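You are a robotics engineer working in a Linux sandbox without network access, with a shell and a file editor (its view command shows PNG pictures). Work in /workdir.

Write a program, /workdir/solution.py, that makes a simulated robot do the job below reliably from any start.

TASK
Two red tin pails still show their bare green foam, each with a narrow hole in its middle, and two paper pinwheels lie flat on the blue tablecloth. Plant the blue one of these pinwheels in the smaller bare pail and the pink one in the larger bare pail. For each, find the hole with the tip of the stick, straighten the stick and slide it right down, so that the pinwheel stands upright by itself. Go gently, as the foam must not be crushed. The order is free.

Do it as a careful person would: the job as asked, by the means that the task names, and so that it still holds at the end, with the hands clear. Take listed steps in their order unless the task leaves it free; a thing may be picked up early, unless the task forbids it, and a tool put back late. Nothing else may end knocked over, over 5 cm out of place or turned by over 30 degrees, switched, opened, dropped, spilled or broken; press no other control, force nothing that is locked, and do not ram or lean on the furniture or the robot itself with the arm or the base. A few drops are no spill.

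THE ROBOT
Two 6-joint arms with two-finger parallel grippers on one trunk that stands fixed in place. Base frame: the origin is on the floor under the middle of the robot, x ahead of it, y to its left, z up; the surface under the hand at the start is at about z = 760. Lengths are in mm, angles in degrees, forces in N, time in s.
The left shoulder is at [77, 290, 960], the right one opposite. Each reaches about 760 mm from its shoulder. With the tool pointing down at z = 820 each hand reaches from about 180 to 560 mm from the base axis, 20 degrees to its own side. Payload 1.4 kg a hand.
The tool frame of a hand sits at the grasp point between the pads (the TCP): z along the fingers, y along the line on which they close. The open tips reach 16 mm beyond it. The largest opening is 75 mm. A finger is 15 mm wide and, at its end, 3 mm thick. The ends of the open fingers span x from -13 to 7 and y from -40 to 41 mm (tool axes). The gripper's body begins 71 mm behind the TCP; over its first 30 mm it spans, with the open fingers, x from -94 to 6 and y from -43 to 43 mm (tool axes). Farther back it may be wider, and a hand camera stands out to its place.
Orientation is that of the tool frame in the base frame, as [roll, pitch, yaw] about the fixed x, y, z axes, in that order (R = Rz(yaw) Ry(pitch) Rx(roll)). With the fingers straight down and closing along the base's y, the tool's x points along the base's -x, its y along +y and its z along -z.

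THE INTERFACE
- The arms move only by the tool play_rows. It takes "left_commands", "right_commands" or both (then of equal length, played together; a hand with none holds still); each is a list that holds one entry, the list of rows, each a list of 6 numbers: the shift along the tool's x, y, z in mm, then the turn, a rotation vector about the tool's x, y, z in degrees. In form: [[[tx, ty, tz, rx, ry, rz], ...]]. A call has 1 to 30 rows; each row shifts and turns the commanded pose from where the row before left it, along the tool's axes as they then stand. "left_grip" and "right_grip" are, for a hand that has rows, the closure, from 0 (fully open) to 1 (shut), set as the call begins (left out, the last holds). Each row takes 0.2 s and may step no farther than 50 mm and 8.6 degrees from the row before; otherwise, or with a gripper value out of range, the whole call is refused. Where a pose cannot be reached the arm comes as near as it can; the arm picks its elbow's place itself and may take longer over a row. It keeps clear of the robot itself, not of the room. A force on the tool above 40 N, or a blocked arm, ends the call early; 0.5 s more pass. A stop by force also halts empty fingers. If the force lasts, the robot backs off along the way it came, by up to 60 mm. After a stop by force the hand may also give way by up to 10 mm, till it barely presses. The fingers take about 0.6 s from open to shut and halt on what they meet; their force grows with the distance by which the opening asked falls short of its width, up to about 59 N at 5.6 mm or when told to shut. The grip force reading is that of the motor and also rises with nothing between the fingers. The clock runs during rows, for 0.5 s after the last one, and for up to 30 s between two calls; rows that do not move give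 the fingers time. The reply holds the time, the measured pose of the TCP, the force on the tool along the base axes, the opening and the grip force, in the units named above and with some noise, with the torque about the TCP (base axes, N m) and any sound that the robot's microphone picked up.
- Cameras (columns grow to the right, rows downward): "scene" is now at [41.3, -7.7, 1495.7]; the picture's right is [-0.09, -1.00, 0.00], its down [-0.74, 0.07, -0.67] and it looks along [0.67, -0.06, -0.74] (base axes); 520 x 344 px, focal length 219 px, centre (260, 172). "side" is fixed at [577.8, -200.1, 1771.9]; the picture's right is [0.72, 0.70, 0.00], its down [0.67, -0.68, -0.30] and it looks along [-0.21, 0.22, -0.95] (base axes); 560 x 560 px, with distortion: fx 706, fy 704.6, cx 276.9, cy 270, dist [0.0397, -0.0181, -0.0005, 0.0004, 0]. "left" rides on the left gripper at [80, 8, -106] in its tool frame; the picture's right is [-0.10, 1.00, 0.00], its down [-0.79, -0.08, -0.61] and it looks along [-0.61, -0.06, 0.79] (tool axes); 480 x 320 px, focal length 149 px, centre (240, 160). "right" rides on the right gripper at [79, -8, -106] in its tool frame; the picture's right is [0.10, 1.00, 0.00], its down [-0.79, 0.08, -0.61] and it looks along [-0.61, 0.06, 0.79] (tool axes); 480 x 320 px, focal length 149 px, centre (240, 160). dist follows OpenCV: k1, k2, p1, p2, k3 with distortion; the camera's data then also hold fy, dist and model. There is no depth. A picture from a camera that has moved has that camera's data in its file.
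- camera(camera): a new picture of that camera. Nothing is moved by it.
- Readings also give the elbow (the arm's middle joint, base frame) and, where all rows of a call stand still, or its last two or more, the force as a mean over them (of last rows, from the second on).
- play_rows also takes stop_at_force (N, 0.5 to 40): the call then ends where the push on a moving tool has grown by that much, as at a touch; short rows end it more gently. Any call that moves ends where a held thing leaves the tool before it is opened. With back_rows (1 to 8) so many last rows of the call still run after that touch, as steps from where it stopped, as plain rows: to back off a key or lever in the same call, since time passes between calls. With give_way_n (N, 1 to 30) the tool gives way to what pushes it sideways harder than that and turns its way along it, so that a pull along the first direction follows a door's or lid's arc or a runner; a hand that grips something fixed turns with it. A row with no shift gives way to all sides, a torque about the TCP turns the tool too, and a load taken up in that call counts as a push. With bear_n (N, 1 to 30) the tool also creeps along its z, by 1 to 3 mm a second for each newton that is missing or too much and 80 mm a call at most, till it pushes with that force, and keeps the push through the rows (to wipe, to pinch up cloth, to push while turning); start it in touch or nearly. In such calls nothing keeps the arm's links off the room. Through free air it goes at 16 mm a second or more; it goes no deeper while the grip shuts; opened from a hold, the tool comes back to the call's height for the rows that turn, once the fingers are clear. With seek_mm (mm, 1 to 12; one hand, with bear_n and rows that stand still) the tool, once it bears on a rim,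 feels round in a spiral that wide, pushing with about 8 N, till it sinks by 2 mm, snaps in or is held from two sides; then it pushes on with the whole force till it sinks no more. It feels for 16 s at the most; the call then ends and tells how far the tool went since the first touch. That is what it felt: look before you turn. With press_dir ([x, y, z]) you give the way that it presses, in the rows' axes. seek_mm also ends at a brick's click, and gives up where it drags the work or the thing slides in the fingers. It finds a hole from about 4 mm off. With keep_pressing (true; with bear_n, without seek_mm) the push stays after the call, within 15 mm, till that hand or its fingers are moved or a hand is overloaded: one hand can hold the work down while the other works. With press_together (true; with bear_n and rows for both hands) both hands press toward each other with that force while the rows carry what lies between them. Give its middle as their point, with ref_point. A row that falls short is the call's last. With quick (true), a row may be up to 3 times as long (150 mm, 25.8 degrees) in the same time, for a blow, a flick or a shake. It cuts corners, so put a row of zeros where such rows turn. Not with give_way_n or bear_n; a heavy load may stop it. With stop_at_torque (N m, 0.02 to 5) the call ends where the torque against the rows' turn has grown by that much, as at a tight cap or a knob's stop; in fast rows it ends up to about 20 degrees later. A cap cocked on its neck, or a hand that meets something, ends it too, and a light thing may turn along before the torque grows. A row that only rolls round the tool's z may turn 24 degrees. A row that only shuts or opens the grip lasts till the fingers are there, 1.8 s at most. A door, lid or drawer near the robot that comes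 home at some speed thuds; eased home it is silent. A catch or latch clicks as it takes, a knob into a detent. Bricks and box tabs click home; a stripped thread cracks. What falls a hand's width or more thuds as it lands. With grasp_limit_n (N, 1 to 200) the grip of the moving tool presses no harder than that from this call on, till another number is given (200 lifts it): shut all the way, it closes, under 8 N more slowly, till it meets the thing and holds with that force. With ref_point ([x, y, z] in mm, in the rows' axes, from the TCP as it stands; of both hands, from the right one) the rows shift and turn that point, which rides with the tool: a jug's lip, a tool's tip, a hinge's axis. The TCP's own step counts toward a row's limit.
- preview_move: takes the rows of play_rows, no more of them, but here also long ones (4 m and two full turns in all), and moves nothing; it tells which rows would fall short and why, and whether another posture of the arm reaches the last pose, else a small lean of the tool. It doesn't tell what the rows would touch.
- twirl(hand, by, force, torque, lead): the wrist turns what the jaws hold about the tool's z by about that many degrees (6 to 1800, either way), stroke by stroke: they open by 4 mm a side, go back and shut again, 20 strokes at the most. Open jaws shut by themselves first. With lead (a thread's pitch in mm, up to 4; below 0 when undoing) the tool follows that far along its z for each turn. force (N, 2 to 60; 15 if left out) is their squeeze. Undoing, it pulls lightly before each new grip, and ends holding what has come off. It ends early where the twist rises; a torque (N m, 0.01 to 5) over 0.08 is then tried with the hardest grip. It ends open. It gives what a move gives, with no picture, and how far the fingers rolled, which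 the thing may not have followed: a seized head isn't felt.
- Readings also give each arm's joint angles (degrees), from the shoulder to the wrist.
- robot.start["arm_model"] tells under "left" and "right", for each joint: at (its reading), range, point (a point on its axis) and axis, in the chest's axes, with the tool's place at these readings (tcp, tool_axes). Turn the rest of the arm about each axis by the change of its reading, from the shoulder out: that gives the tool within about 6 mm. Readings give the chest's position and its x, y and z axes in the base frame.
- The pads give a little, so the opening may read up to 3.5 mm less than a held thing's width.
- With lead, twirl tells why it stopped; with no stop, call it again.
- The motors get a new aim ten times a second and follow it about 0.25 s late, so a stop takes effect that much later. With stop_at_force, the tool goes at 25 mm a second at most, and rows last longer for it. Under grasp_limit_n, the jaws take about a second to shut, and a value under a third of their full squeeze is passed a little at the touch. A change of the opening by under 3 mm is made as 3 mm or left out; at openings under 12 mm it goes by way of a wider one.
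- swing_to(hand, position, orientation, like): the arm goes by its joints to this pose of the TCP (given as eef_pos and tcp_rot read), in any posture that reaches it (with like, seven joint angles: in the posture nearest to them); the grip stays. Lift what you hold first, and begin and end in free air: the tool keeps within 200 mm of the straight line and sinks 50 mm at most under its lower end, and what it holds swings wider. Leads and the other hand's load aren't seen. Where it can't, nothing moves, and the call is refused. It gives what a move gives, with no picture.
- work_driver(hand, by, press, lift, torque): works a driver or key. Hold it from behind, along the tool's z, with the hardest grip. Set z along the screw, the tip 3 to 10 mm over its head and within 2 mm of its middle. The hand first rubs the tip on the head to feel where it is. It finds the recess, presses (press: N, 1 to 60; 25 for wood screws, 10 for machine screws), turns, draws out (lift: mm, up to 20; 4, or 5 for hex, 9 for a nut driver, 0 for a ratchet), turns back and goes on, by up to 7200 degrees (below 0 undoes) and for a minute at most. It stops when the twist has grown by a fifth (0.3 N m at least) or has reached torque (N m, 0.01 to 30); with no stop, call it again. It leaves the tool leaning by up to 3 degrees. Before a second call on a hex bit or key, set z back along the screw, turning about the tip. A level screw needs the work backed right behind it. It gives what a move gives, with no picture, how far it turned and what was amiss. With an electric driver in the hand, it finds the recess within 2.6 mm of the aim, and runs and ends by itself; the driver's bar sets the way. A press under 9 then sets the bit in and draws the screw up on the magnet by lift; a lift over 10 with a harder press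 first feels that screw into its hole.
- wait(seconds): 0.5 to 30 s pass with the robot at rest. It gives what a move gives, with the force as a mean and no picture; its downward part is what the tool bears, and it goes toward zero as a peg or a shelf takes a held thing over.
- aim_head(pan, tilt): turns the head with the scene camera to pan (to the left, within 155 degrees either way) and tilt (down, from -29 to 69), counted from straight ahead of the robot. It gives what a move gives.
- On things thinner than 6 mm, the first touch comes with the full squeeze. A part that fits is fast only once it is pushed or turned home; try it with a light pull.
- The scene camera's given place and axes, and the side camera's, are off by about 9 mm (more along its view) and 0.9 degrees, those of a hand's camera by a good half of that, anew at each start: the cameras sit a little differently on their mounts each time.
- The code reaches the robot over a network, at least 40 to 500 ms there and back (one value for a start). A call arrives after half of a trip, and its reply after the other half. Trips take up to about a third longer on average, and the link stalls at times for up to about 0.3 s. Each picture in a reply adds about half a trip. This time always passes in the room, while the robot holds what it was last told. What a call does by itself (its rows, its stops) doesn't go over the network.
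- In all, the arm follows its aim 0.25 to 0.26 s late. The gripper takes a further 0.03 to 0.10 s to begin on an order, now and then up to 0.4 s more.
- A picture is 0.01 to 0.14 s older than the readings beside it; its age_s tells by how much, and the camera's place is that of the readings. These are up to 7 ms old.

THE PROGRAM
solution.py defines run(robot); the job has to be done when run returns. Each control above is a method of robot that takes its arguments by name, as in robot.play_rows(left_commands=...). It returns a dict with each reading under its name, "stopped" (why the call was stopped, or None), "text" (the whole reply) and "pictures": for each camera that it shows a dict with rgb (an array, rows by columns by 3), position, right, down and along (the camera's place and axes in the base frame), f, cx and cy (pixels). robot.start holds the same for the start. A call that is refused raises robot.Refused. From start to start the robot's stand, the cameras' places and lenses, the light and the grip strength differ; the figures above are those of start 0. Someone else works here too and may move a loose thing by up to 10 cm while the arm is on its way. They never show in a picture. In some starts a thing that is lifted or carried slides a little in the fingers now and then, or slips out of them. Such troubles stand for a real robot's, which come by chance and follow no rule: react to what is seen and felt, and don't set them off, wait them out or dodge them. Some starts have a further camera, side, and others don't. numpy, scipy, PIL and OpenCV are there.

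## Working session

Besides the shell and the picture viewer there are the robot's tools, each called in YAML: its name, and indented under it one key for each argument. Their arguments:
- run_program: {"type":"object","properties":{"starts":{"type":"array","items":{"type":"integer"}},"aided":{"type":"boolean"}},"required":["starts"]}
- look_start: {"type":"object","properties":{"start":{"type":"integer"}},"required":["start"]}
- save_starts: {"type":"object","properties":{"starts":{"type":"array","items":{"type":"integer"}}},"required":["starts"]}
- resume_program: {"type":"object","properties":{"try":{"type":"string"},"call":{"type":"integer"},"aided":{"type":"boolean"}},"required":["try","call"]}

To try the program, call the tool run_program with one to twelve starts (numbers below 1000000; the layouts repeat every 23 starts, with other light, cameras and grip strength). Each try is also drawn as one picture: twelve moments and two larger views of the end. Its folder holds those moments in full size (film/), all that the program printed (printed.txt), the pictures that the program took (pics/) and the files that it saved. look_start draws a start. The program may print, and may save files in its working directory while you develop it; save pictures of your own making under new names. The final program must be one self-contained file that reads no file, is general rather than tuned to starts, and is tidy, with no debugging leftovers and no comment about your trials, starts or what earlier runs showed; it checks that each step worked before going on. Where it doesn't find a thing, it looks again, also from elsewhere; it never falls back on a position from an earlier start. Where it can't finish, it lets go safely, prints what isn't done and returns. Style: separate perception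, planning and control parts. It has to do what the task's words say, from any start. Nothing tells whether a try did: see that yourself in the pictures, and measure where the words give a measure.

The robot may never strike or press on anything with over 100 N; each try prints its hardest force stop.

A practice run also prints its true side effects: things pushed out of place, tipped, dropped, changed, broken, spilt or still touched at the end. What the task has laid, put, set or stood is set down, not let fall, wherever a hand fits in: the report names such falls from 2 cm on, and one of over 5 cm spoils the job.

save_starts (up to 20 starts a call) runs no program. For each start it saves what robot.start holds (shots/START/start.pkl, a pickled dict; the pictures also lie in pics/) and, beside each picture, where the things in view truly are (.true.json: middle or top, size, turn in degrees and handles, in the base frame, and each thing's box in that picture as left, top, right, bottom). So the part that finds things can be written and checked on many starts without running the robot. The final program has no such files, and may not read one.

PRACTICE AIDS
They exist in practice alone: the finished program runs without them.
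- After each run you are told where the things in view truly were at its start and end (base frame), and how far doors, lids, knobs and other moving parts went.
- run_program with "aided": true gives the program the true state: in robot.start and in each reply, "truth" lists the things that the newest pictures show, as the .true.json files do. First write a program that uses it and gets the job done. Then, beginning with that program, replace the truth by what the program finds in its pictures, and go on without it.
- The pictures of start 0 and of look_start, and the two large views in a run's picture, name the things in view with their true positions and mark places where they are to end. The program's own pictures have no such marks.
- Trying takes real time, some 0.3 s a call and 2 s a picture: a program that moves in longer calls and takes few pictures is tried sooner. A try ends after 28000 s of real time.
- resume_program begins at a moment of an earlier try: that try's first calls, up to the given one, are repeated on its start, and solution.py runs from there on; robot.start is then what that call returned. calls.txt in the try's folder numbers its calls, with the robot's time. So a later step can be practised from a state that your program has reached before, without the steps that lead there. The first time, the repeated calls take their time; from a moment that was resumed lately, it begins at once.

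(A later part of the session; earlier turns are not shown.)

```bash
cd /workdir && cat src/p2a_chain.py src/p2b_planning.py
```

```text
# ======================================================================================
# Planning
# ======================================================================================

class Chain:
    """Kinematics of one arm: a yaw joint, three pitch joints and two crossing wrist joints."""

    def __init__(self, start, side):
        model = start["arm_model"][side]
        chest, origin = np.array(start["chest axes"]), np.array(start["chest position"])
        self.moving = [i for i, (low, high) in enumerate(model["range"]) if high > low]
        self.home = np.array(model["at"])[self.moving] * DEG
        self.limits = np.array(model["range"])[self.moving] * DEG
        self.points = origin + np.array(model["point"])[self.moving] @ chest
        self.axes = unit(np.array(model["axis"])[self.moving] @ chest)
        tool = np.array(model["tool_axes"]) @ chest
        self.tool = Pose(origin + np.array(model["tcp"]) @ chest, frame(tool[2], tool[0]))
        camera = start["pictures"][side]
        self.lens = (np.array(camera["position"]) - self.tool.p) @ self.tool.R
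        self.lens_axes = self.tool.R.T @ frame(camera["along"], camera["right"])

    def forward(self, q):
        """Tool position and axes, and the joints' points and axes, for rows of joint angles."""
        q = np.atleast_2d(q)
        R, t = np.tile(np.eye(3), (len(q), 1, 1)), np.zeros((len(q), 3))
        points, axes = [], []
        for point, axis, angle in zip(self.points, self.axes, (q - self.home).T):
            points.append(t + R @ point)
            axes.append(R @ axis)
            R = R @ rotation(np.outer(angle, axis))
            t = points[-1] - R @ point
        return t + R @ self.tool.p, R @ self.tool.R, np.stack(points, 1), np.stack(axes, 1)

    def jacobian(self, q):
        p, _, points, axes = (v[0] for v in self.forward(q))
        return np.vstack([np.cross(axes, p - points).T, axes.T])

    def inverse(self, p, R):
        """Joint angles for rows of tool poses, and their least room to a joint's limit."""
        p, R = np.reshape(p, (-1, 3)), np.reshape(R, (-1, 3, 3))
        base, shoulder, elbow, wrist, p5, p6 = self.points
        yaw, pitch, _, _, a5, a6 = self.axes
        cross = p6 + a6 * dot(p5 - p6, a6)
        turn = R @ self.tool.R.T
        aim = p + turn @ (cross - self.tool.p)
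        t1 = angle_about(yaw, cross - base, aim - base)
        back = rotation(np.outer(-t1, yaw))
        aim, turn = base + apply(back, aim - base), back @ turn
        bend = angle_about(a5, pitch, a6)
        t5 = np.sign(bend) * angle_between(pitch, turn @ a6) - bend
        e5 = rotation(np.outer(t5, a5))
        t234 = angle_about(pitch, e5 @ a6, turn @ a6)
        e234 = rotation(np.outer(t234, pitch))
        t6 = angle_about(a6, a5, apply((e234 @ e5).transpose(0, 2, 1), turn @ a5))
        upper, fore = elbow - shoulder, wrist - elbow
        span = aim - e234 @ (cross - wrist) - shoulder
        cosine = (dot(span, span) - upper @ upper - fore @ fore) / (2 * norm(upper) * norm(fore))
        bend = angle_about(pitch, upper, fore)
        t3 = np.sign(bend) * np.arccos(np.clip(cosine, -1, 1)) - bend
        t2 = angle_about(pitch, upper + rotation(np.outer(t3, pitch)) @ fore, span)
        q = self.home + np.stack([t1, t2, t3, t234 - t2 - t3, t5, t6], axis=1)
        q = (q + np.pi) % (2 * np.pi) - np.pi
        room = np.minimum(q - self.limits[:, 0], self.limits[:, 1] - q).min(axis=1)
        straight = np.arccos(np.clip(cosine, -1, 1)) - 15 * DEG
        return q, np.minimum(room, straight)

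    def solve(self, poses):
        return self.inverse([pose.p for pose in poses], [pose.R for pose in poses])

    def poses(self, q):
        return [Pose(p, R) for p, R in zip(*self.forward(q)[:2])]



# ---------------------------------------------------------------------------- room to move

def hand_balls(chain, gap):
    """Balls (x, y, z, radius) that cover a hand, in its tool's axes; the finger ends come first."""
    y = gap / 2
    halves = np.array([[0, y + 2, 9, 9], [-8, y + 6, -12, 13], [-20, y + 8, -34, 20],
                       [-35, y + 8, -58, 26], [-72, 22, -88, 24], [-18, 22, -88, 24]])
    lens = chain.lens
    middle = [[-44, 0, -125, 38], [-44, 0, -165, 40], [5, lens[1], -120, 13],
              [45, lens[1], -120, 12], [lens[0] + 4, lens[1], lens[2] - 6, 18]]
    return np.vstack([np.stack([halves, halves * [1, -1, 1, 1]], axis=1).reshape(-1, 4), middle])


def pinwheel_balls(stick, start=0.0):
    """Balls that cover the stick from some way above its tip, and all that the vanes sweep."""
    kind = stick.kind
    shaft = stick.at(np.arange(start + STICK_RADIUS, kind.length, 20.0))
    hub = stick.at(kind.length - HUB_INSET) + VANE_OFFSET * stick.facing
    angles = np.r_[0:360:20] * DEG
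    ring = np.outer(np.cos(angles), stick.axis) + np.outer(
        np.sin(angles), np.cross(stick.axis, stick.facing))
    paper = hub + np.vstack([(kind.vane_radius - 14) * ring, 0.55 * kind.vane_radius * ring[::2]])
    return np.vstack([np.c_[shaft, np.full(len(shaft), STICK_RADIUS)],
                      np.c_[paper, np.full(len(paper), 16.0)]])


def placed_balls(p, R, balls):
    """Balls given in the tool's axes, for rows of tool poses."""
    centres = p[:, None] + balls[:, :3] @ R.transpose(0, 2, 1)
    return np.concatenate([centres, np.broadcast_to(balls[:, 3:], centres[..., :1].shape)], axis=-1)


def arm_balls(chain, q, gap, load=None):
    """Balls that cover an arm, and a pinwheel in its hand, for rows of joint angles."""
    p, R, points, _ = chain.forward(q)
    local = hand_balls(chain, gap)
    if load is not None:
        local = np.vstack([local, pinwheel_balls(load)])
    share = np.linspace(0, 1, 6)[:, None]
    links = np.concatenate([points[:, 2:3] * (1 - share) + points[:, 3:4] * share,
                            points[:, 4:5]], axis=1)
    links = np.concatenate([links, np.full(links.shape[:2] + (1,), 45.0)], axis=-1)
    return np.concatenate([placed_balls(p, R, local), links], axis=1)


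def gap_between(balls, others):
    """For rows of balls, the least distance to a set of other balls."""
    centres = balls[..., :3].reshape(-1, 3)
    distance = cdist(centres, others[:, :3]) - others[:, 3]
    return (distance.min(axis=1).reshape(balls.shape[:-1]) - balls[..., 3]).min(axis=-1)


def gap_to_pail(balls, kind, mouth):
    """For rows of balls, the least distance to a pail's wall and its foam."""
    r, z = norm(balls[..., :2] - mouth[:2]), balls[..., 2] - mouth[2] + kind.foam_height
    wall = np.array([kind.rim_radius - kind.foot_radius, kind.rim_height])
    spot = np.stack([r - kind.foot_radius, z], axis=-1)
    to_wall = norm(spot - np.clip(spot @ wall / (wall @ wall), 0, 1)[..., None] * wall)
    inside = spot[..., 0] * wall[1] < z * wall[0]
    to_foam = np.where(inside, z - kind.foam_height, np.inf)
    return (np.minimum(to_wall, to_foam) - balls[..., 3]).min(axis=-1)


class Table:
    """What is known of the things on the table."""

    def __init__(self):
        self.mouths = {}        # of each pail
        self.lying = {}         # pinwheels on the cloth
        self.planted = {}       # pinwheels in their pails
        self.display = np.inf   # the x at which the baskets and crates behind the pails begin

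    def clearance(self, balls, but=(), others=()):
        """For rows of balls, the least distance to all things but some, and to other balls."""
        x, z, radius = balls[..., 0], balls[..., 2], balls[..., 3]
        behind = np.minimum(np.maximum(self.display - x, z - TABLE - 100), self.display + 130 - x)
        gaps = [(behind - radius).min(axis=-1)]
        if "cloth" not in but:
            gaps.append((z - TABLE - radius).min(axis=-1))
        gaps += [gap_to_pail(balls, kind, mouth) for kind, mouth in self.mouths.items()
                 if kind not in but]
        things = [pinwheel_balls(stick) for stick in [*self.lying.values(), *self.planted.values()]
                  if stick.kind not in but]
        gaps += [gap_between(balls, thing) for thing in [*things, *others]]
        return np.min(gaps, axis=0)


def rest_pose(chain):
    """Hand down, to its own side and out of the head's view of the table."""
    side = np.sign(chain.points[0][1])
    return Pose(np.array([250.0, 430.0 * side, TABLE + 250]), frame(-UP, [-1.0, 0.0, 0.0]))


def plan_route(chain, table, start, goal, gap, load, others):
    """Joint angles to pass through that keep clear of things, or None."""
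    share = np.linspace(0, 1, 13)[:, None]

    def shortfall(vias):
        first = start + (vias[:, None] - start) * share
        q = np.concatenate([first, vias[:, None] + (goal - vias[:, None]) * share[1:]], axis=1)
        balls = arm_balls(chain, q.reshape(-1, 6), gap, load)
        clear = table.clearance(balls, others=others).reshape(len(vias), -1)
        tool = balls[:, 0, :3].reshape(len(vias), -1, 3)
        travel = norm(np.diff(tool, axis=1, prepend=tool[:, :1])).cumsum(axis=1)
        wanted = np.minimum(clear[:, :1] + 0.15 * travel, clear[:, -1:] + 0.15 * (
            travel[:, -1:] - travel))
        return (np.minimum(wanted - 3, 45) - clear).max(axis=1), travel[:, -1]

    middle = (start + goal) / 2
    if shortfall(middle[None])[0][0] <= 0:
        return [goal]
    random = np.random.default_rng(0)
    for spread in (10, 20, 35):
        vias = start + (goal - start) * random.uniform(0, 1, (150, 1))
        vias += random.normal(size=vias.shape) * spread * DEG
        vias = np.clip(vias, chain.limits[:, 0] + 8 * DEG, chain.limits[:, 1] - 8 * DEG)
        short, length = shortfall(vias)
        cost = np.where(short <= 0, length + 150 * norm(vias - middle), np.inf)
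        if np.isfinite(cost.min()):
            return [vias[cost.argmin()], goal]
    return None


# ---------------------------------------------------------------------------- picking up

GRIP_AT = 110.0         # from the tip
GRIP_SLANT = 29 * DEG   # of the fingers toward the tip, so that the hand's camera sees the tip
APPROACH_GAP = 36.0     # between the fingers as they come down


@dataclass
class Grasp:
    side: str
    roll: float         # about the stick
    cost: float = 0.0

    def pose(self, stick, back=0.0):
        """The tool's pose on the stick, or some way back along the fingers."""
        onto = rotation(self.roll * stick.axis) @ stick.facing
        z = onto * np.cos(GRIP_SLANT) - stick.axis * np.sin(GRIP_SLANT)
        return Pose(stick.at(GRIP_AT) - back * z, frame(z, -stick.axis))


def plan_grasp(chains, table, stick):
    """The hand, and its roll about the stick, with the most room to take a lying pinwheel."""
    best = None
    for side, roll in product(chains, np.r_[-30:31:3] * DEG):
        grasp, chain = Grasp(side, roll), chains[side]
        q, room = chain.solve([grasp.pose(stick, back) for back in (0, 40, 80, 120, 160)])
        clear = table.clearance(arm_balls(chain, q, APPROACH_GAP), but=("cloth", stick.kind)).min()
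        reach = norm((table.mouths[stick.kind.pail] - chain.points[0])[:2])
        grasp.cost = (abs(roll) / DEG + 2 * max(0, 25 - clear) + 2 * max(0, 12 - room.min() / DEG)
                      + 0.2 * reach)
        if room.min() > 2 * DEG and clear > 2 and (best is None or grasp.cost < best.cost):
            best = grasp
    return best


def plan_lift(chain, table, pose, load):
    """Two poses that take a pinwheel off the cloth and out from under the pails' flare."""
    best = (np.inf, None)
    for azimuth, length in product(np.r_[0:360:20] * DEG, (0, 25, 50, 75)):
        away = length * heading(azimuth)
        way = [pose.shifted(0.6 * away + 30 * UP), pose.shifted(away + 160 * UP)]
        steps = [pose.shifted((way[0].p - pose.p) * share) for share in (0.5, 1)]
        steps += [way[0].shifted((way[1].p - way[0].p) * share) for share in (0.25, 0.5, 0.75, 1)]
        q, room = chain.solve(steps)
        clear = table.clearance(arm_balls(chain, q, 8, load), but=("cloth",))
        cost = 0.1 * length + np.maximum(0, 25 - clear).sum() + max(0, 8 - room.min() / DEG)
        if room.min() > 0 and cost < best[0]:
            best = (cost, way)
    return best[1]


# ---------------------------------------------------------------------------- planting

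STAGES = ((150.0, 85.0), (55.0, 52.0), (8.0, 26.0))    # tip short of the mouth, and above it


def upright_pose(load, tip, yaw):
    """The tool's pose that holds a stick upright on a point, the fingers pointing along yaw."""
    R = frame(UP, heading(yaw)) @ frame(load.axis, np.array([0.0, 0.0, 1.0])).T
    return Pose(tip - R @ load.tip, R)


def stage_pose(load, mouth, yaw, stage):
    short, above = stage
    return upright_pose(load, mouth - short * heading(yaw) + above * UP, yaw)


def clear_of_stick(pose):
    """Where an opened hand goes from an upright stick: back, and up over the pail's rim."""
    return pose.shifted(85 * UP - 65 * unit(across(pose.R[:, 2], UP)))


def watch_poses(chain, mouth):
    """Tool poses within reach whose camera has a mouth in the clear part of its picture."""
    azimuth, elevation, distance, right, down, roll = (v.ravel() for v in np.meshgrid(
        np.r_[90:271:10] * DEG, np.r_[32, 40, 48] * DEG, [175.0, 200.0, 230.0, 265.0],
        [-0.8, -0.4, 0.0, 0.4, 0.8], [-0.7, -0.45], np.r_[0:360:20] * DEG))
    sight = -heading(azimuth) * np.cos(elevation)[:, None] - np.outer(np.sin(elevation), UP)
    ray = unit(np.stack([right, down, np.ones_like(down)], axis=1))
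    outer = frame(sight, apply(rotation(sight * roll[:, None]), across(UP, sight)))
    lens_axes = outer @ frame(ray, np.array([0.0, 1.0, 0.0])).transpose(0, 2, 1)
    R = lens_axes @ chain.lens_axes.T
    p = mouth - sight * distance[:, None] - R @ chain.lens
    q, room = chain.inverse(p, R)
    top = ray * distance[:, None] + 70 * lens_axes[:, 2]
    top = top[:, :2] / top[:, 2:]
    in_sight = (np.abs(top) < [1.4, 0.95]).all(axis=1) & (top[:, 1] < 0.9 * np.abs(top[:, 0]) - 0.1)
    cost = 0.12 * distance + 25 * (1 + lens_axes[:, 2, 2]) + np.maximum(0, 15 - room / DEG)
    keep = (room > 7 * DEG) & in_sight
    return q[keep], azimuth[keep], cost[keep]


@dataclass
class Planting:
    yaw: float              # of the holding hand's fingers
    watch: np.ndarray       # joint angles of the watching arm
    cost: float


def plan_planting(holder, watcher, table, load, yaws=np.r_[-70:71:10] * DEG):
    """How one hand holds the pinwheel over its pail, and from where the other one watches."""
    kind = load.kind
    mouth = table.mouths[kind.pail]
    watch, azimuth, watch_cost = watch_poses(watcher, mouth)
    watch_balls = arm_balls(watcher, watch, 0)
    watch_clear = table.clearance(watch_balls)
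    best = None
    for yaw in yaws:
        heights = [*STAGES, (0.0, 5.0), (0.0, -kind.pail.hole_depth)]
        poses = [stage_pose(load, mouth, yaw, stage) for stage in heights]
        q, room = holder.solve(poses + [clear_of_stick(poses[-1])])
        balls = arm_balls(holder, q[:-1], 8, load)
        clear = table.clearance(balls, but=(kind.pail, "cloth")).min()
        if room.min() < 5 * DEG or clear < 0:
            continue
        cost = 0.5 * max(0, 60 - clear) + max(0, 20 - room.min() / DEG) + 0.05 * abs(yaw) / DEG
        cost += 0.3 * max(0, abs(q[-2, 4] / DEG - 90) - 35)
        standing = pinwheel_balls(poses[-1].carry(load))[None]
        for pail, other in table.mouths.items():
            if pail is not kind.pail and not table.planted:
                nearest = (norm(standing[..., :2] - other[:2]) - standing[..., 3]).min()
                cost += 0.15 * max(0, 200 - nearest)
        apart = np.abs(np.sin(azimuth - yaw))
        hopeful = np.flatnonzero((apart > 0.7) & (watch_clear > 30))
        if not len(hopeful):
            continue
        clear = np.minimum(gap_between(watch_balls[hopeful], balls.reshape(-1, 4)),
                           watch_clear[hopeful])
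        total = cost + watch_cost[hopeful] + 50 * (1 - apart[hopeful]) + np.maximum(0, 55 - clear)
        total[clear < 30] = np.inf
        if total.min() < (best.cost if best else np.inf):
            best = Planting(yaw, watch[hopeful[total.argmin()]], total.min())
    return best


def room_below(chain, tool, pail):
    """How far a hand, placed relative to a mouth, can go down before it nears rim or foam."""
    drops = np.arange(0.0, 160.0)
    balls = placed_balls(tool.p - np.outer(drops, UP), np.tile(tool.R, (len(drops), 1, 1)),
                         hand_balls(chain, 2 * STICK_RADIUS))
    return drops[np.argmax(gap_to_pail(balls, pail, np.zeros(3)) < 3)]
```

```bash
cd /workdir && cat src/p1_perception.py
```

```text
# ======================================================================================
# Perception
# ======================================================================================

class View:
    """One picture with its camera's place and axes (columns: right, down, along)."""

    def __init__(self, rgb, p, R, focal, centre):
        self.rgb, self.p, self.R, self.focal, self.centre = rgb, p, R, focal, centre
        self.size = np.array(rgb.shape[1::-1])

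    @classmethod
    def of(cls, picture):
        return cls(np.asarray(picture["rgb"], np.float32), np.array(picture["position"], float),
                   frame(picture["along"], picture["right"]), float(picture["f"]),
                   np.array([picture["cx"], picture["cy"]]) - 0.5)

    def placed(self, p, R):
        return View(self.rgb, p, R, self.focal, self.centre)

    def depth(self, points):
        return (points - self.p) @ self.R[:, 2]

    def project(self, points):
        local = (points - self.p) @ self.R
        return self.centre + self.focal * local[..., :2] / np.maximum(local[..., 2:], 1.0)

    def rays(self, pixels):
        flat = (np.asarray(pixels, float) - self.centre) / self.focal
        return np.concatenate([flat, np.ones_like(flat[..., :1])], axis=-1) @ self.R.T

    def on_level(self, pixels, height):
        rays = self.rays(pixels)
        return self.p + rays * (height - self.p[2]) / np.minimum(rays[..., 2:], -0.02)

    def shows(self, pixels, margin=0.0):
        return np.all((pixels >= margin) & (pixels <= self.size - 1 - margin), axis=-1)

    def beyond_circle(self, pixels, centre, radius):
        """By how many pixels each pixel lies outside the picture of a level circle."""
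        steps = np.array([[0, 0], [0.1, 0], [0, 0.1]])[:, None]
        reach = norm(self.on_level(pixels + steps, centre[2]) - centre)
        return 0.1 * (reach[0] - radius) / (np.hypot(*(reach[1:] - reach[0])) + 1e-9)


def blur(image, sigma):
    return cv2.GaussianBlur(image, (0, 0), sigma)


def sample(image, pixels, order=1):
    if image.ndim == 3:
        return np.stack([sample(image[..., c], pixels, order) for c in range(3)], axis=-1)
    return ndimage.map_coordinates(image, [pixels[..., 1], pixels[..., 0]], order=order,
                                   mode="nearest")


def peak(values, positions):
    """Where each row of values is greatest, to a fraction of the step between positions."""
    i = np.clip(values.argmax(axis=1), 1, values.shape[1] - 2)
    a, b, c = (values[np.arange(len(values)), i + k] for k in (-1, 0, 1))
    shift = np.clip(0.5 * (a - c) / np.minimum(a - 2 * b + c, -1e-9), -1, 1)
    return positions[i] + shift * (positions[1] - positions[0])


def is_red(rgb):
    return (rgb[..., 0] > 1.4 * rgb[..., 1] + 1) & (rgb[..., 0] > 1.4 * rgb[..., 2])


def is_cloth(rgb):
    return (rgb[..., 2] > 2.2 * rgb[..., 0]) & (rgb[..., 2] > 1.15 * rgb[..., 1])


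# ---------------------------------------------------------------------------- pails

@dataclass
class Foam:
    """A foam's mouth as one view shows it; the view is turned so that the foam lies level."""
    view: View
    mouth: np.ndarray
    hole_seen: bool
    misfit: float

    def local_view(self):
        """The view, placed relative to the mouth."""
        return self.view.placed(self.view.p - self.mouth, self.view.R)


def foam_outlines(view):
    """For each green patch, the points of its edge where it borders on the red of a pail."""
    smooth = blur(view.rgb, 1.0)
    red, green, blue = np.moveaxis(smooth, 2, 0)
    mask = green - np.maximum(red, blue) > 0.1 * green + 1.5
    labels, _ = ndimage.label(ndimage.binary_opening(mask, iterations=2))
    contrast = blur(view.rgb[..., 1] - 0.3 * view.rgb[..., 0], 0.6)
    steps = np.arange(-3, 3.6, 0.25)
    outlines = []
    for label in np.flatnonzero(np.bincount(labels.ravel()) > 120):
        if label == 0:
            continue
        patch = ndimage.binary_fill_holes(labels == label).astype(np.uint8)
        contours, _ = cv2.findContours(patch, cv2.RETR_EXTERNAL, cv2.CHAIN_APPROX_NONE)
        edge = max(contours, key=len)[:, 0].astype(float)
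        soft = blur(patch.astype(np.float32), 2.5)
        out = -unit(np.stack([sample(slope, edge) for slope in np.gradient(soft)[::-1]], axis=1))
        keep = view.shows(edge, 3) & is_red(sample(smooth, edge + 3.5 * out))
        if keep.sum() < 25:
            continue
        edge, out = edge[keep], out[keep]
        profile = sample(contrast, edge[:, None] + steps[:, None] * out[:, None], order=3)
        outlines.append(edge + peak(-np.gradient(profile, axis=1), steps)[:, None] * out)
    return outlines


def fit_foam(view, kind, outline, hole=None, lean_doubt=5 * DEG, height_doubt=20.0):
    """Fit the foam's round top, part hidden by the pail's rim, to its outline and its hole."""
    height = TABLE + kind.foam_height
    weight = np.sqrt(min(1.0, 40 / len(outline))) / 0.25

    def unpack(x):
        return view.placed(view.p, rotation([x[3], x[4], 0]) @ view.R), x[:3]

    def outline_misfit(x):
        level, mouth = unpack(x)
        rim = mouth + [x[5], x[6], kind.rim_height - kind.foam_height - 2]
        return np.maximum(level.beyond_circle(outline, mouth, kind.foam_radius),
                          level.beyond_circle(outline, rim, kind.rim_radius - 4))

    def misfit(x):
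        level, mouth = unpack(x)
        edge = outline_misfit(x)
        parts = [weight * edge / (1 + (edge / 0.7) ** 2) ** 0.25,
                 [(x[2] - height) / height_doubt], x[3:5] / lean_doubt, x[5:] / 3]
        if hole is not None:
            parts.append((level.project(mouth) - hole) / 0.1)
        return np.concatenate(parts)

    middle = view.on_level(outline.mean(axis=0), height)
    toward = unit(across(view.p - middle, UP))
    fits = [least_squares(misfit, np.r_[middle + shift * kind.foam_radius * toward, np.zeros(4)],
                          x_scale=[1, 1, 1, 0.01, 0.01, 1, 1], max_nfev=40) for shift in (0, 0.7)]
    best = min(fits, key=lambda fit: fit.cost).x
    return Foam(*unpack(best), hole is not None, np.percentile(np.abs(outline_misfit(best)), 75))


def find_hole(foam):
    """The middle of the dark spot in the foam, if enough of it is in sight."""
    view = foam.view
    expected = view.project(foam.mouth)
    scale = view.focal / view.depth(foam.mouth)
    reach = int(1.6 * HOLE_RADIUS * scale + 3)
    search = reach + int(8 * scale)
    grid = np.moveaxis(np.mgrid[-search:search + 1, -search:search + 1], 0, -1)[..., ::-1]
    pixels = grid + np.round(expected)
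    inside = view.shows(pixels)
    if inside.mean() < 0.3:
        return None
    rgb = sample(view.rgb, pixels)
    soft = blur(rgb, 0.8)
    level = np.median(soft[inside], axis=0)
    pale = soft[..., 0] + soft[..., 2] > 1.35 * (level[0] + level[2]) + 6
    valid = inside & ~ndimage.binary_dilation(pale, iterations=2)
    dark = np.where(valid, blur(rgb[..., 1], max(0.8, 1.5 * scale)), np.inf)
    darkest = pixels[np.unravel_index(dark.argmin(), dark.shape)]
    near = valid & (norm(pixels - darkest) <= reach)
    if near.sum() < 20:
        return None
    points, green = pixels[near], rgb[near][:, 1] / max(level[1], 1.0)

    def cover(x, where):
        centre = view.on_level(x[:2], foam.mouth[2])
        return 0.5 - 0.5 * np.tanh(view.beyond_circle(where, centre, HOLE_RADIUS) / x[2])

    def misfit(x):
        return (x[4] + (points - darkest) @ x[5:]) * (1 - x[3] * cover(x, points)) - green

    fit = least_squares(misfit, np.r_[darkest + 0.05, 1.2, 0.8, 1, 0, 0], max_nfev=30,
                        bounds=([-np.inf] * 2 + [0.5, 0] + [-np.inf] * 3,
                                [np.inf] * 2 + [2.5, 1.2] + [np.inf] * 3)).x
    whole = cover(fit, pixels.reshape(-1, 2)).sum()
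    if fit[3] < 0.45 or cover(fit, points).sum() < 0.55 * whole:
        return None
    return fit[:2]


def survey_pails(view):
    """The mouth of each bare pail in a picture from afar."""
    found = {}
    for outline, kind in product(foam_outlines(view), (SMALL, LARGE)):
        if view.rays(outline.mean(axis=0))[2] > -0.3:
            continue
        foam = fit_foam(view, kind, outline, lean_doubt=0.1 * DEG, height_doubt=1.0)
        off_level = abs(foam.mouth[2] - TABLE - kind.foam_height)
        if foam.misfit < 1.2 and off_level < 12 and len(outline) > 50:
            if kind not in found or foam.misfit < found[kind].misfit:
                found[kind] = foam
    return {kind: foam.mouth for kind, foam in found.items()}


def locate_foam(view, kind, expected, within=140.0):
    """The foam of the pail near an expected place, seen from close by."""
    def distance(outline):
        return angle_between(view.rays(outline.mean(axis=0)), expected - view.p)

    for outline in sorted(foam_outlines(view), key=distance)[:2]:
        if view.rays(outline.mean(axis=0))[2] > -0.1:
            continue
        foam = fit_foam(view, kind, outline)
        hole = find_hole(foam)
        if hole is not None:
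            exact = fit_foam(view, kind, outline, hole)
            if exact.misfit < foam.misfit + 0.3:
                foam = exact
        if foam.misfit < 1.0 and norm(foam.mouth - expected) < within:
            return foam
    return None


# ---------------------------------------------------------------------------- sticks

@dataclass
class Trace:
    """A stick in a picture: two pixels on its axis, the first at its visible lower end."""
    ends: np.ndarray
    tip_seen: bool
    cover: float        # share of the expected length that stands out clearly

    def plane(self, view):
        return unit(np.cross(*view.rays(self.ends)))


def plainness(rgb):
    """From 0 to 1, how well each pixel could be the white of a stick, lit or shaded."""
    rgb = blur(rgb, 0.4)
    low, high, mean = rgb.min(axis=2), rgb.max(axis=2) + 1, rgb.mean(axis=2)
    neutral = 2 - 12 * np.abs(rgb[..., 1] - mean) / (mean + 5)
    pale = (low / high - 0.25) / 0.15
    light = np.percentile(low, 90)
    lit = (low - 0.05 * light) / 8
    thin = 6 * cv2.morphologyEx(low, cv2.MORPH_TOPHAT, np.ones((5, 5))) / light - 0.5
    return np.clip(np.maximum(np.minimum(np.minimum(neutral, pale), lit), thin), 0, 1)


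def telling(step, tint):
    """A step in colour with its change of brightness played down, as shade makes one too."""
    return 0.05 * step + 0.95 * across(step, tint)


class Strip:
    """The band of a picture in which a stick is expected, by rows along it and offsets across."""

    def __init__(self, view, pixels, depths):
        self.view, self.origin, self.way = view, pixels[0], unit(pixels[-1] - pixels[0])
        self.side = np.array([-self.way[1], self.way[0]])
        self.marks = norm(pixels - self.origin)
        self.rows = np.arange(0, self.marks[-1])
        self.share = self.rows / self.rows[-1] - 0.5
        self.scale = np.interp(self.rows, self.marks, view.focal / depths)
        slant = (self.origin - view.centre) @ self.side / view.focal
        self.half = STICK_RADIUS * self.scale * np.hypot(1, slant)
        self.white = blur(view.rgb.min(axis=2), 0.5)
        self.plain = plainness(view.rgb)

    def pixels(self, rows, offsets):
        return self.origin + rows[..., None] * self.way + offsets[..., None] * self.side

    def read(self, image, offsets):
        return sample(image, self.pixels(self.rows, offsets))

    def votes(self, offsets):
        """How much, from 0 to 1, each row looks like a stick at these offsets."""
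        votes = 0.0
        for sign in (-1, 1):
            inside, outside = (offsets + sign * np.maximum(self.half + k, 0) for k in (-1.5, 1.5))
            inner = self.read(self.view.rgb, inside)
            step = self.read(self.view.rgb, outside) - inner
            contrast = np.sqrt(dot(telling(step, unit(inner)), step)) / (0.06 * norm(inner) + 12)
            votes = votes + np.minimum(contrast, 1) * self.read(self.plain, inside) / 2
        return votes * self.read(self.plain, offsets)

    def best_line(self, doubt):
        """Offsets of the straight line that gathers the most votes."""
        reach = doubt * self.scale.max() + 2
        offsets = np.arange(-reach, reach, 0.5)
        votes = self.votes(offsets[:, None] + 0 * self.rows) ** 2
        best, line = -1.0, None
        for slope in np.arange(-1, 1.001, 1 / len(self.rows)) * min(0.35 * self.rows[-1], 2 * reach):
            moved = np.arange(len(offsets))[:, None] + np.round(2 * slope * self.share).astype(int)
            score = np.take_along_axis(votes, np.clip(moved, 0, len(offsets) - 1), 0).sum(axis=1)
            if score.max() > best:
                best, line = score.max(), offsets[score.argmax()] + slope * self.share
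        return line

    def centred(self, line, used):
        """Move a line till both edges of the stick are equally far from it."""
        def colour(offsets):
            return sum(self.read(self.view.rgb, offsets + k) for k in (-0.5, 0.5))[..., used, :] / 2

        signs = np.array([[-1.0], [1.0]])
        terms = np.stack(np.broadcast_arrays(1.0, self.share[used], signs), axis=-1).reshape(-1, 3)
        tint, widen = unit(colour(line) + 1e-3), 0.0
        for _ in range(10):
            edge = line + signs * (self.half + widen)
            inner = colour(edge - signs * np.minimum(self.half, 2.2))
            step = ndimage.uniform_filter1d(colour(edge + 2.7 * signs) - inner, 3, axis=1)
            contrast = dot(telling(step, tint), step) + 1
            outside = np.clip(dot(telling(step, tint), colour(edge) - inner) / contrast, -0.2, 1.2)
            shift = (2.4 * signs * (0.5 - outside)).ravel()
            weight = np.minimum(contrast.ravel(), 600) / 600 / (1 + (shift / 0.6) ** 2)
            fit = np.linalg.solve(terms.T * weight @ terms + np.diag([0.1, 0.02, 2.0]),
                                  terms.T * weight @ shift - [0, 0, 2.0 * widen])
            line, widen = line + fit[0] + fit[1] * self.share, widen + fit[2]
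        return line

    def end_near(self, line, row):
        """The row, to a fraction, at which the pale line begins."""
        rows = row + np.arange(-4, 3.1, 0.25)
        offsets = np.polyval(np.polyfit(self.rows, line, 1), rows)[:, None]
        pixels = self.pixels(rows[:, None], offsets + np.array([-0.3, 0, 0.3]) * self.half[row])
        return peak(np.gradient(sample(self.white, pixels, 3).mean(axis=1))[None], rows)[0]


def trace_stick(view, stick, length, doubt):
    """Find the lowest part of a stick within some mm of where it is expected."""
    stations = np.arange(-doubt - 12, length, 1.0)
    points = stick.at(stations)
    pixels, depths = view.project(points), view.depth(points)
    keep = (depths > 30) & view.shows(pixels, 0.5)
    if keep.sum() < 25 or norm(pixels[keep][-1] - pixels[keep][0]) < 15:
        return None
    strip = Strip(view, pixels[keep], depths[keep])
    line = strip.best_line(doubt)
    votes = strip.votes(line)
    first = int(np.cumsum((votes - 0.3)[::-1])[::-1].argmax())
    good = (votes > 0.4) & (strip.rows > first + strip.half)
    if good.sum() < 10:
        return None
    line = strip.centred(line, good)
    rows = np.array([strip.end_near(line, first), strip.rows[good][-1]])
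    ends = strip.pixels(rows, np.polyval(np.polyfit(strip.rows, line, 1), rows))
    expected = np.sum(np.interp(strip.rows, strip.marks, stations[keep]) > 0)
    return Trace(ends, bool(first >= 2 and view.shows(ends[0], 2.5)), good.sum() / max(expected, 1))


def stick_at_rest(view, kind, ends, slope=LYING_SLOPE):
    """The stick with its tip on the cloth and a given slope that a line in a picture shows."""
    tip = view.on_level(ends[0], TABLE + STICK_RADIUS)
    far = view.on_level(ends[1], tip[2])
    for _ in range(6):
        far = view.on_level(ends[1], tip[2] + np.tan(slope) * norm((far - tip)[:2]))
    axis = unit(far - tip)
    return Stick(kind, tip, axis, unit(across(-UP, axis)))


def likeness(view, smooth, stick, white):
    """How well a picture bears out a pinwheel: paper of its colour round the hub, cloth beyond."""
    sideways = np.cross(stick.axis, stick.facing)
    angles = np.r_[-140:141:20] * DEG
    ring = np.outer(np.cos(angles), stick.axis) + np.outer(np.sin(angles), sideways)
    hub = stick.at(stick.kind.length - HUB_INSET) + 0.6 * VANE_OFFSET * stick.facing
    pixels = view.project(hub + np.concatenate([24 * ring, 42 * ring]))
    red, green, blue = (sample(smooth, pixels) / white).T
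    if stick.kind is PINK:
        paper = (red > 1.1 * green) & (red > 1.05 * blue) & (red < 2.4 * green)
    else:
        paper = (blue > 1.03 * red) & (blue < 2.4 * red) & (green > red)
    paper = np.mean(paper & (green > 0.15) & view.shows(pixels))
    beyond = sample(smooth, view.project(hub + 1.15 * stick.kind.vane_radius * ring))
    return paper + 0.4 * np.mean(is_cloth(beyond) | is_red(beyond))


def survey_pinwheels(view):
    """Each loose pinwheel in a picture from afar: a thin white line on the cloth, with vanes."""
    white = view.rgb.min(axis=2)
    width = 2 * int(10 * view.focal / (view.p[2] - TABLE)) + 1
    ground = cv2.morphologyEx(white, cv2.MORPH_OPEN, np.ones((max(width, 5),) * 2))
    thin = (white - ground > 0.5 * white) & (white - ground > 0.25 * np.percentile(white, 90))
    smooth = blur(view.rgb, 0.8)
    lines = cv2.HoughLinesP(thin.astype(np.uint8), 1, DEG, 12, minLineLength=14, maxLineGap=2)
    found = {}
    for line in [] if lines is None else lines.reshape(-1, 2, 2).astype(float):
        way = unit(line[1] - line[0])
        on_line = line[0] + np.outer(np.linspace(0, 1, 12), line[1] - line[0])
        beside = sample(smooth, on_line + np.outer([-width, width], [-way[1], way[0]])[:, None])
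        too_far = norm(view.on_level(line, TABLE)[:, :2]).max() > WORK_RADIUS
        if too_far or np.mean(is_cloth(beside) | is_red(beside)) < 0.5:
            continue
        tint = unit(np.median(sample(view.rgb, on_line), axis=0)) * 400
        for ends in (line, line[::-1]):
            trace = Trace(ends, False, 0.0)
            for _ in range(2):
                if trace:
                    rough = stick_at_rest(view, PINK, trace.ends)
                    trace = trace_stick(view, rough.moved(-60 * rough.axis), length=220, doubt=10)
            for kind in (PINK, BLUE) if trace else ():
                stick = stick_at_rest(view, kind, trace.ends)
                score = 0.3 * trace.cover + max(
                    likeness(view, smooth, stick.moved(-hidden * stick.axis), tint) - 0.003 * hidden
                    for hidden in (0, 20, 40))
                if score > max(0.9, found.get(kind, (0,))[0]):
                    found[kind] = (score, stick)
    return {kind: stick for kind, (_, stick) in found.items()}


def stick_in_hand(view, expected, turn_doubt):
    """The held stick, in the tool's axes, from a view placed in those; None if it isn't seen.

    One view can't tell sliding from turning between the fingers; the doubt says which is likelier.
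    """
    trace = trace_stick(view, expected, norm(expected.tip) - 25, doubt=20)
    if trace is None or trace.cover < 0.2:
        return None
    if not trace.tip_seen:
        return expected
    grip = expected.at(-expected.tip @ expected.axis)
    ends = view.p + np.outer(np.arange(90, 240, 0.5), unit(view.rays(trace.ends[0])))
    axes = unit(grip - ends)
    tips = ends + 0.6 * STICK_RADIUS * axes
    slid = norm(grip - tips) - norm(grip - expected.tip)
    best = np.argmin(np.hypot(slid / 5, angle_between(axes, expected.axis) / turn_doubt))
    return Stick(expected.kind, tips[best], axes[best], unit(across(expected.facing, axes[best])))


def crossing(views, traces, expected, tip_free):
    """The stick in which the planes seen by two views cross, with its tip if that is free."""
    normals = [trace.plane(view) for view, trace in zip(views, traces)]
    axis = unit(np.cross(*normals))
    axis *= np.sign(axis @ expected.axis)
    point = np.linalg.solve(np.array(normals + [axis]),
                            [normals[0] @ views[0].p, normals[1] @ views[1].p, 0.0])
    tip = point + axis * ((expected.tip - point) @ axis)
    for view, trace in zip(views, traces):
        if tip_free and trace.tip_seen:
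            ray = unit(view.rays(trace.ends[0]))
            level = across(ray, axis)
            end = view.p + ray * ((point - view.p) @ level) / (level @ level)
            tip = point + axis * ((end - point) @ axis + STICK_RADIUS * abs(ray @ axis) / norm(level))
            break
    return Stick(expected.kind, tip, axis, unit(across(expected.facing, axis)))
```

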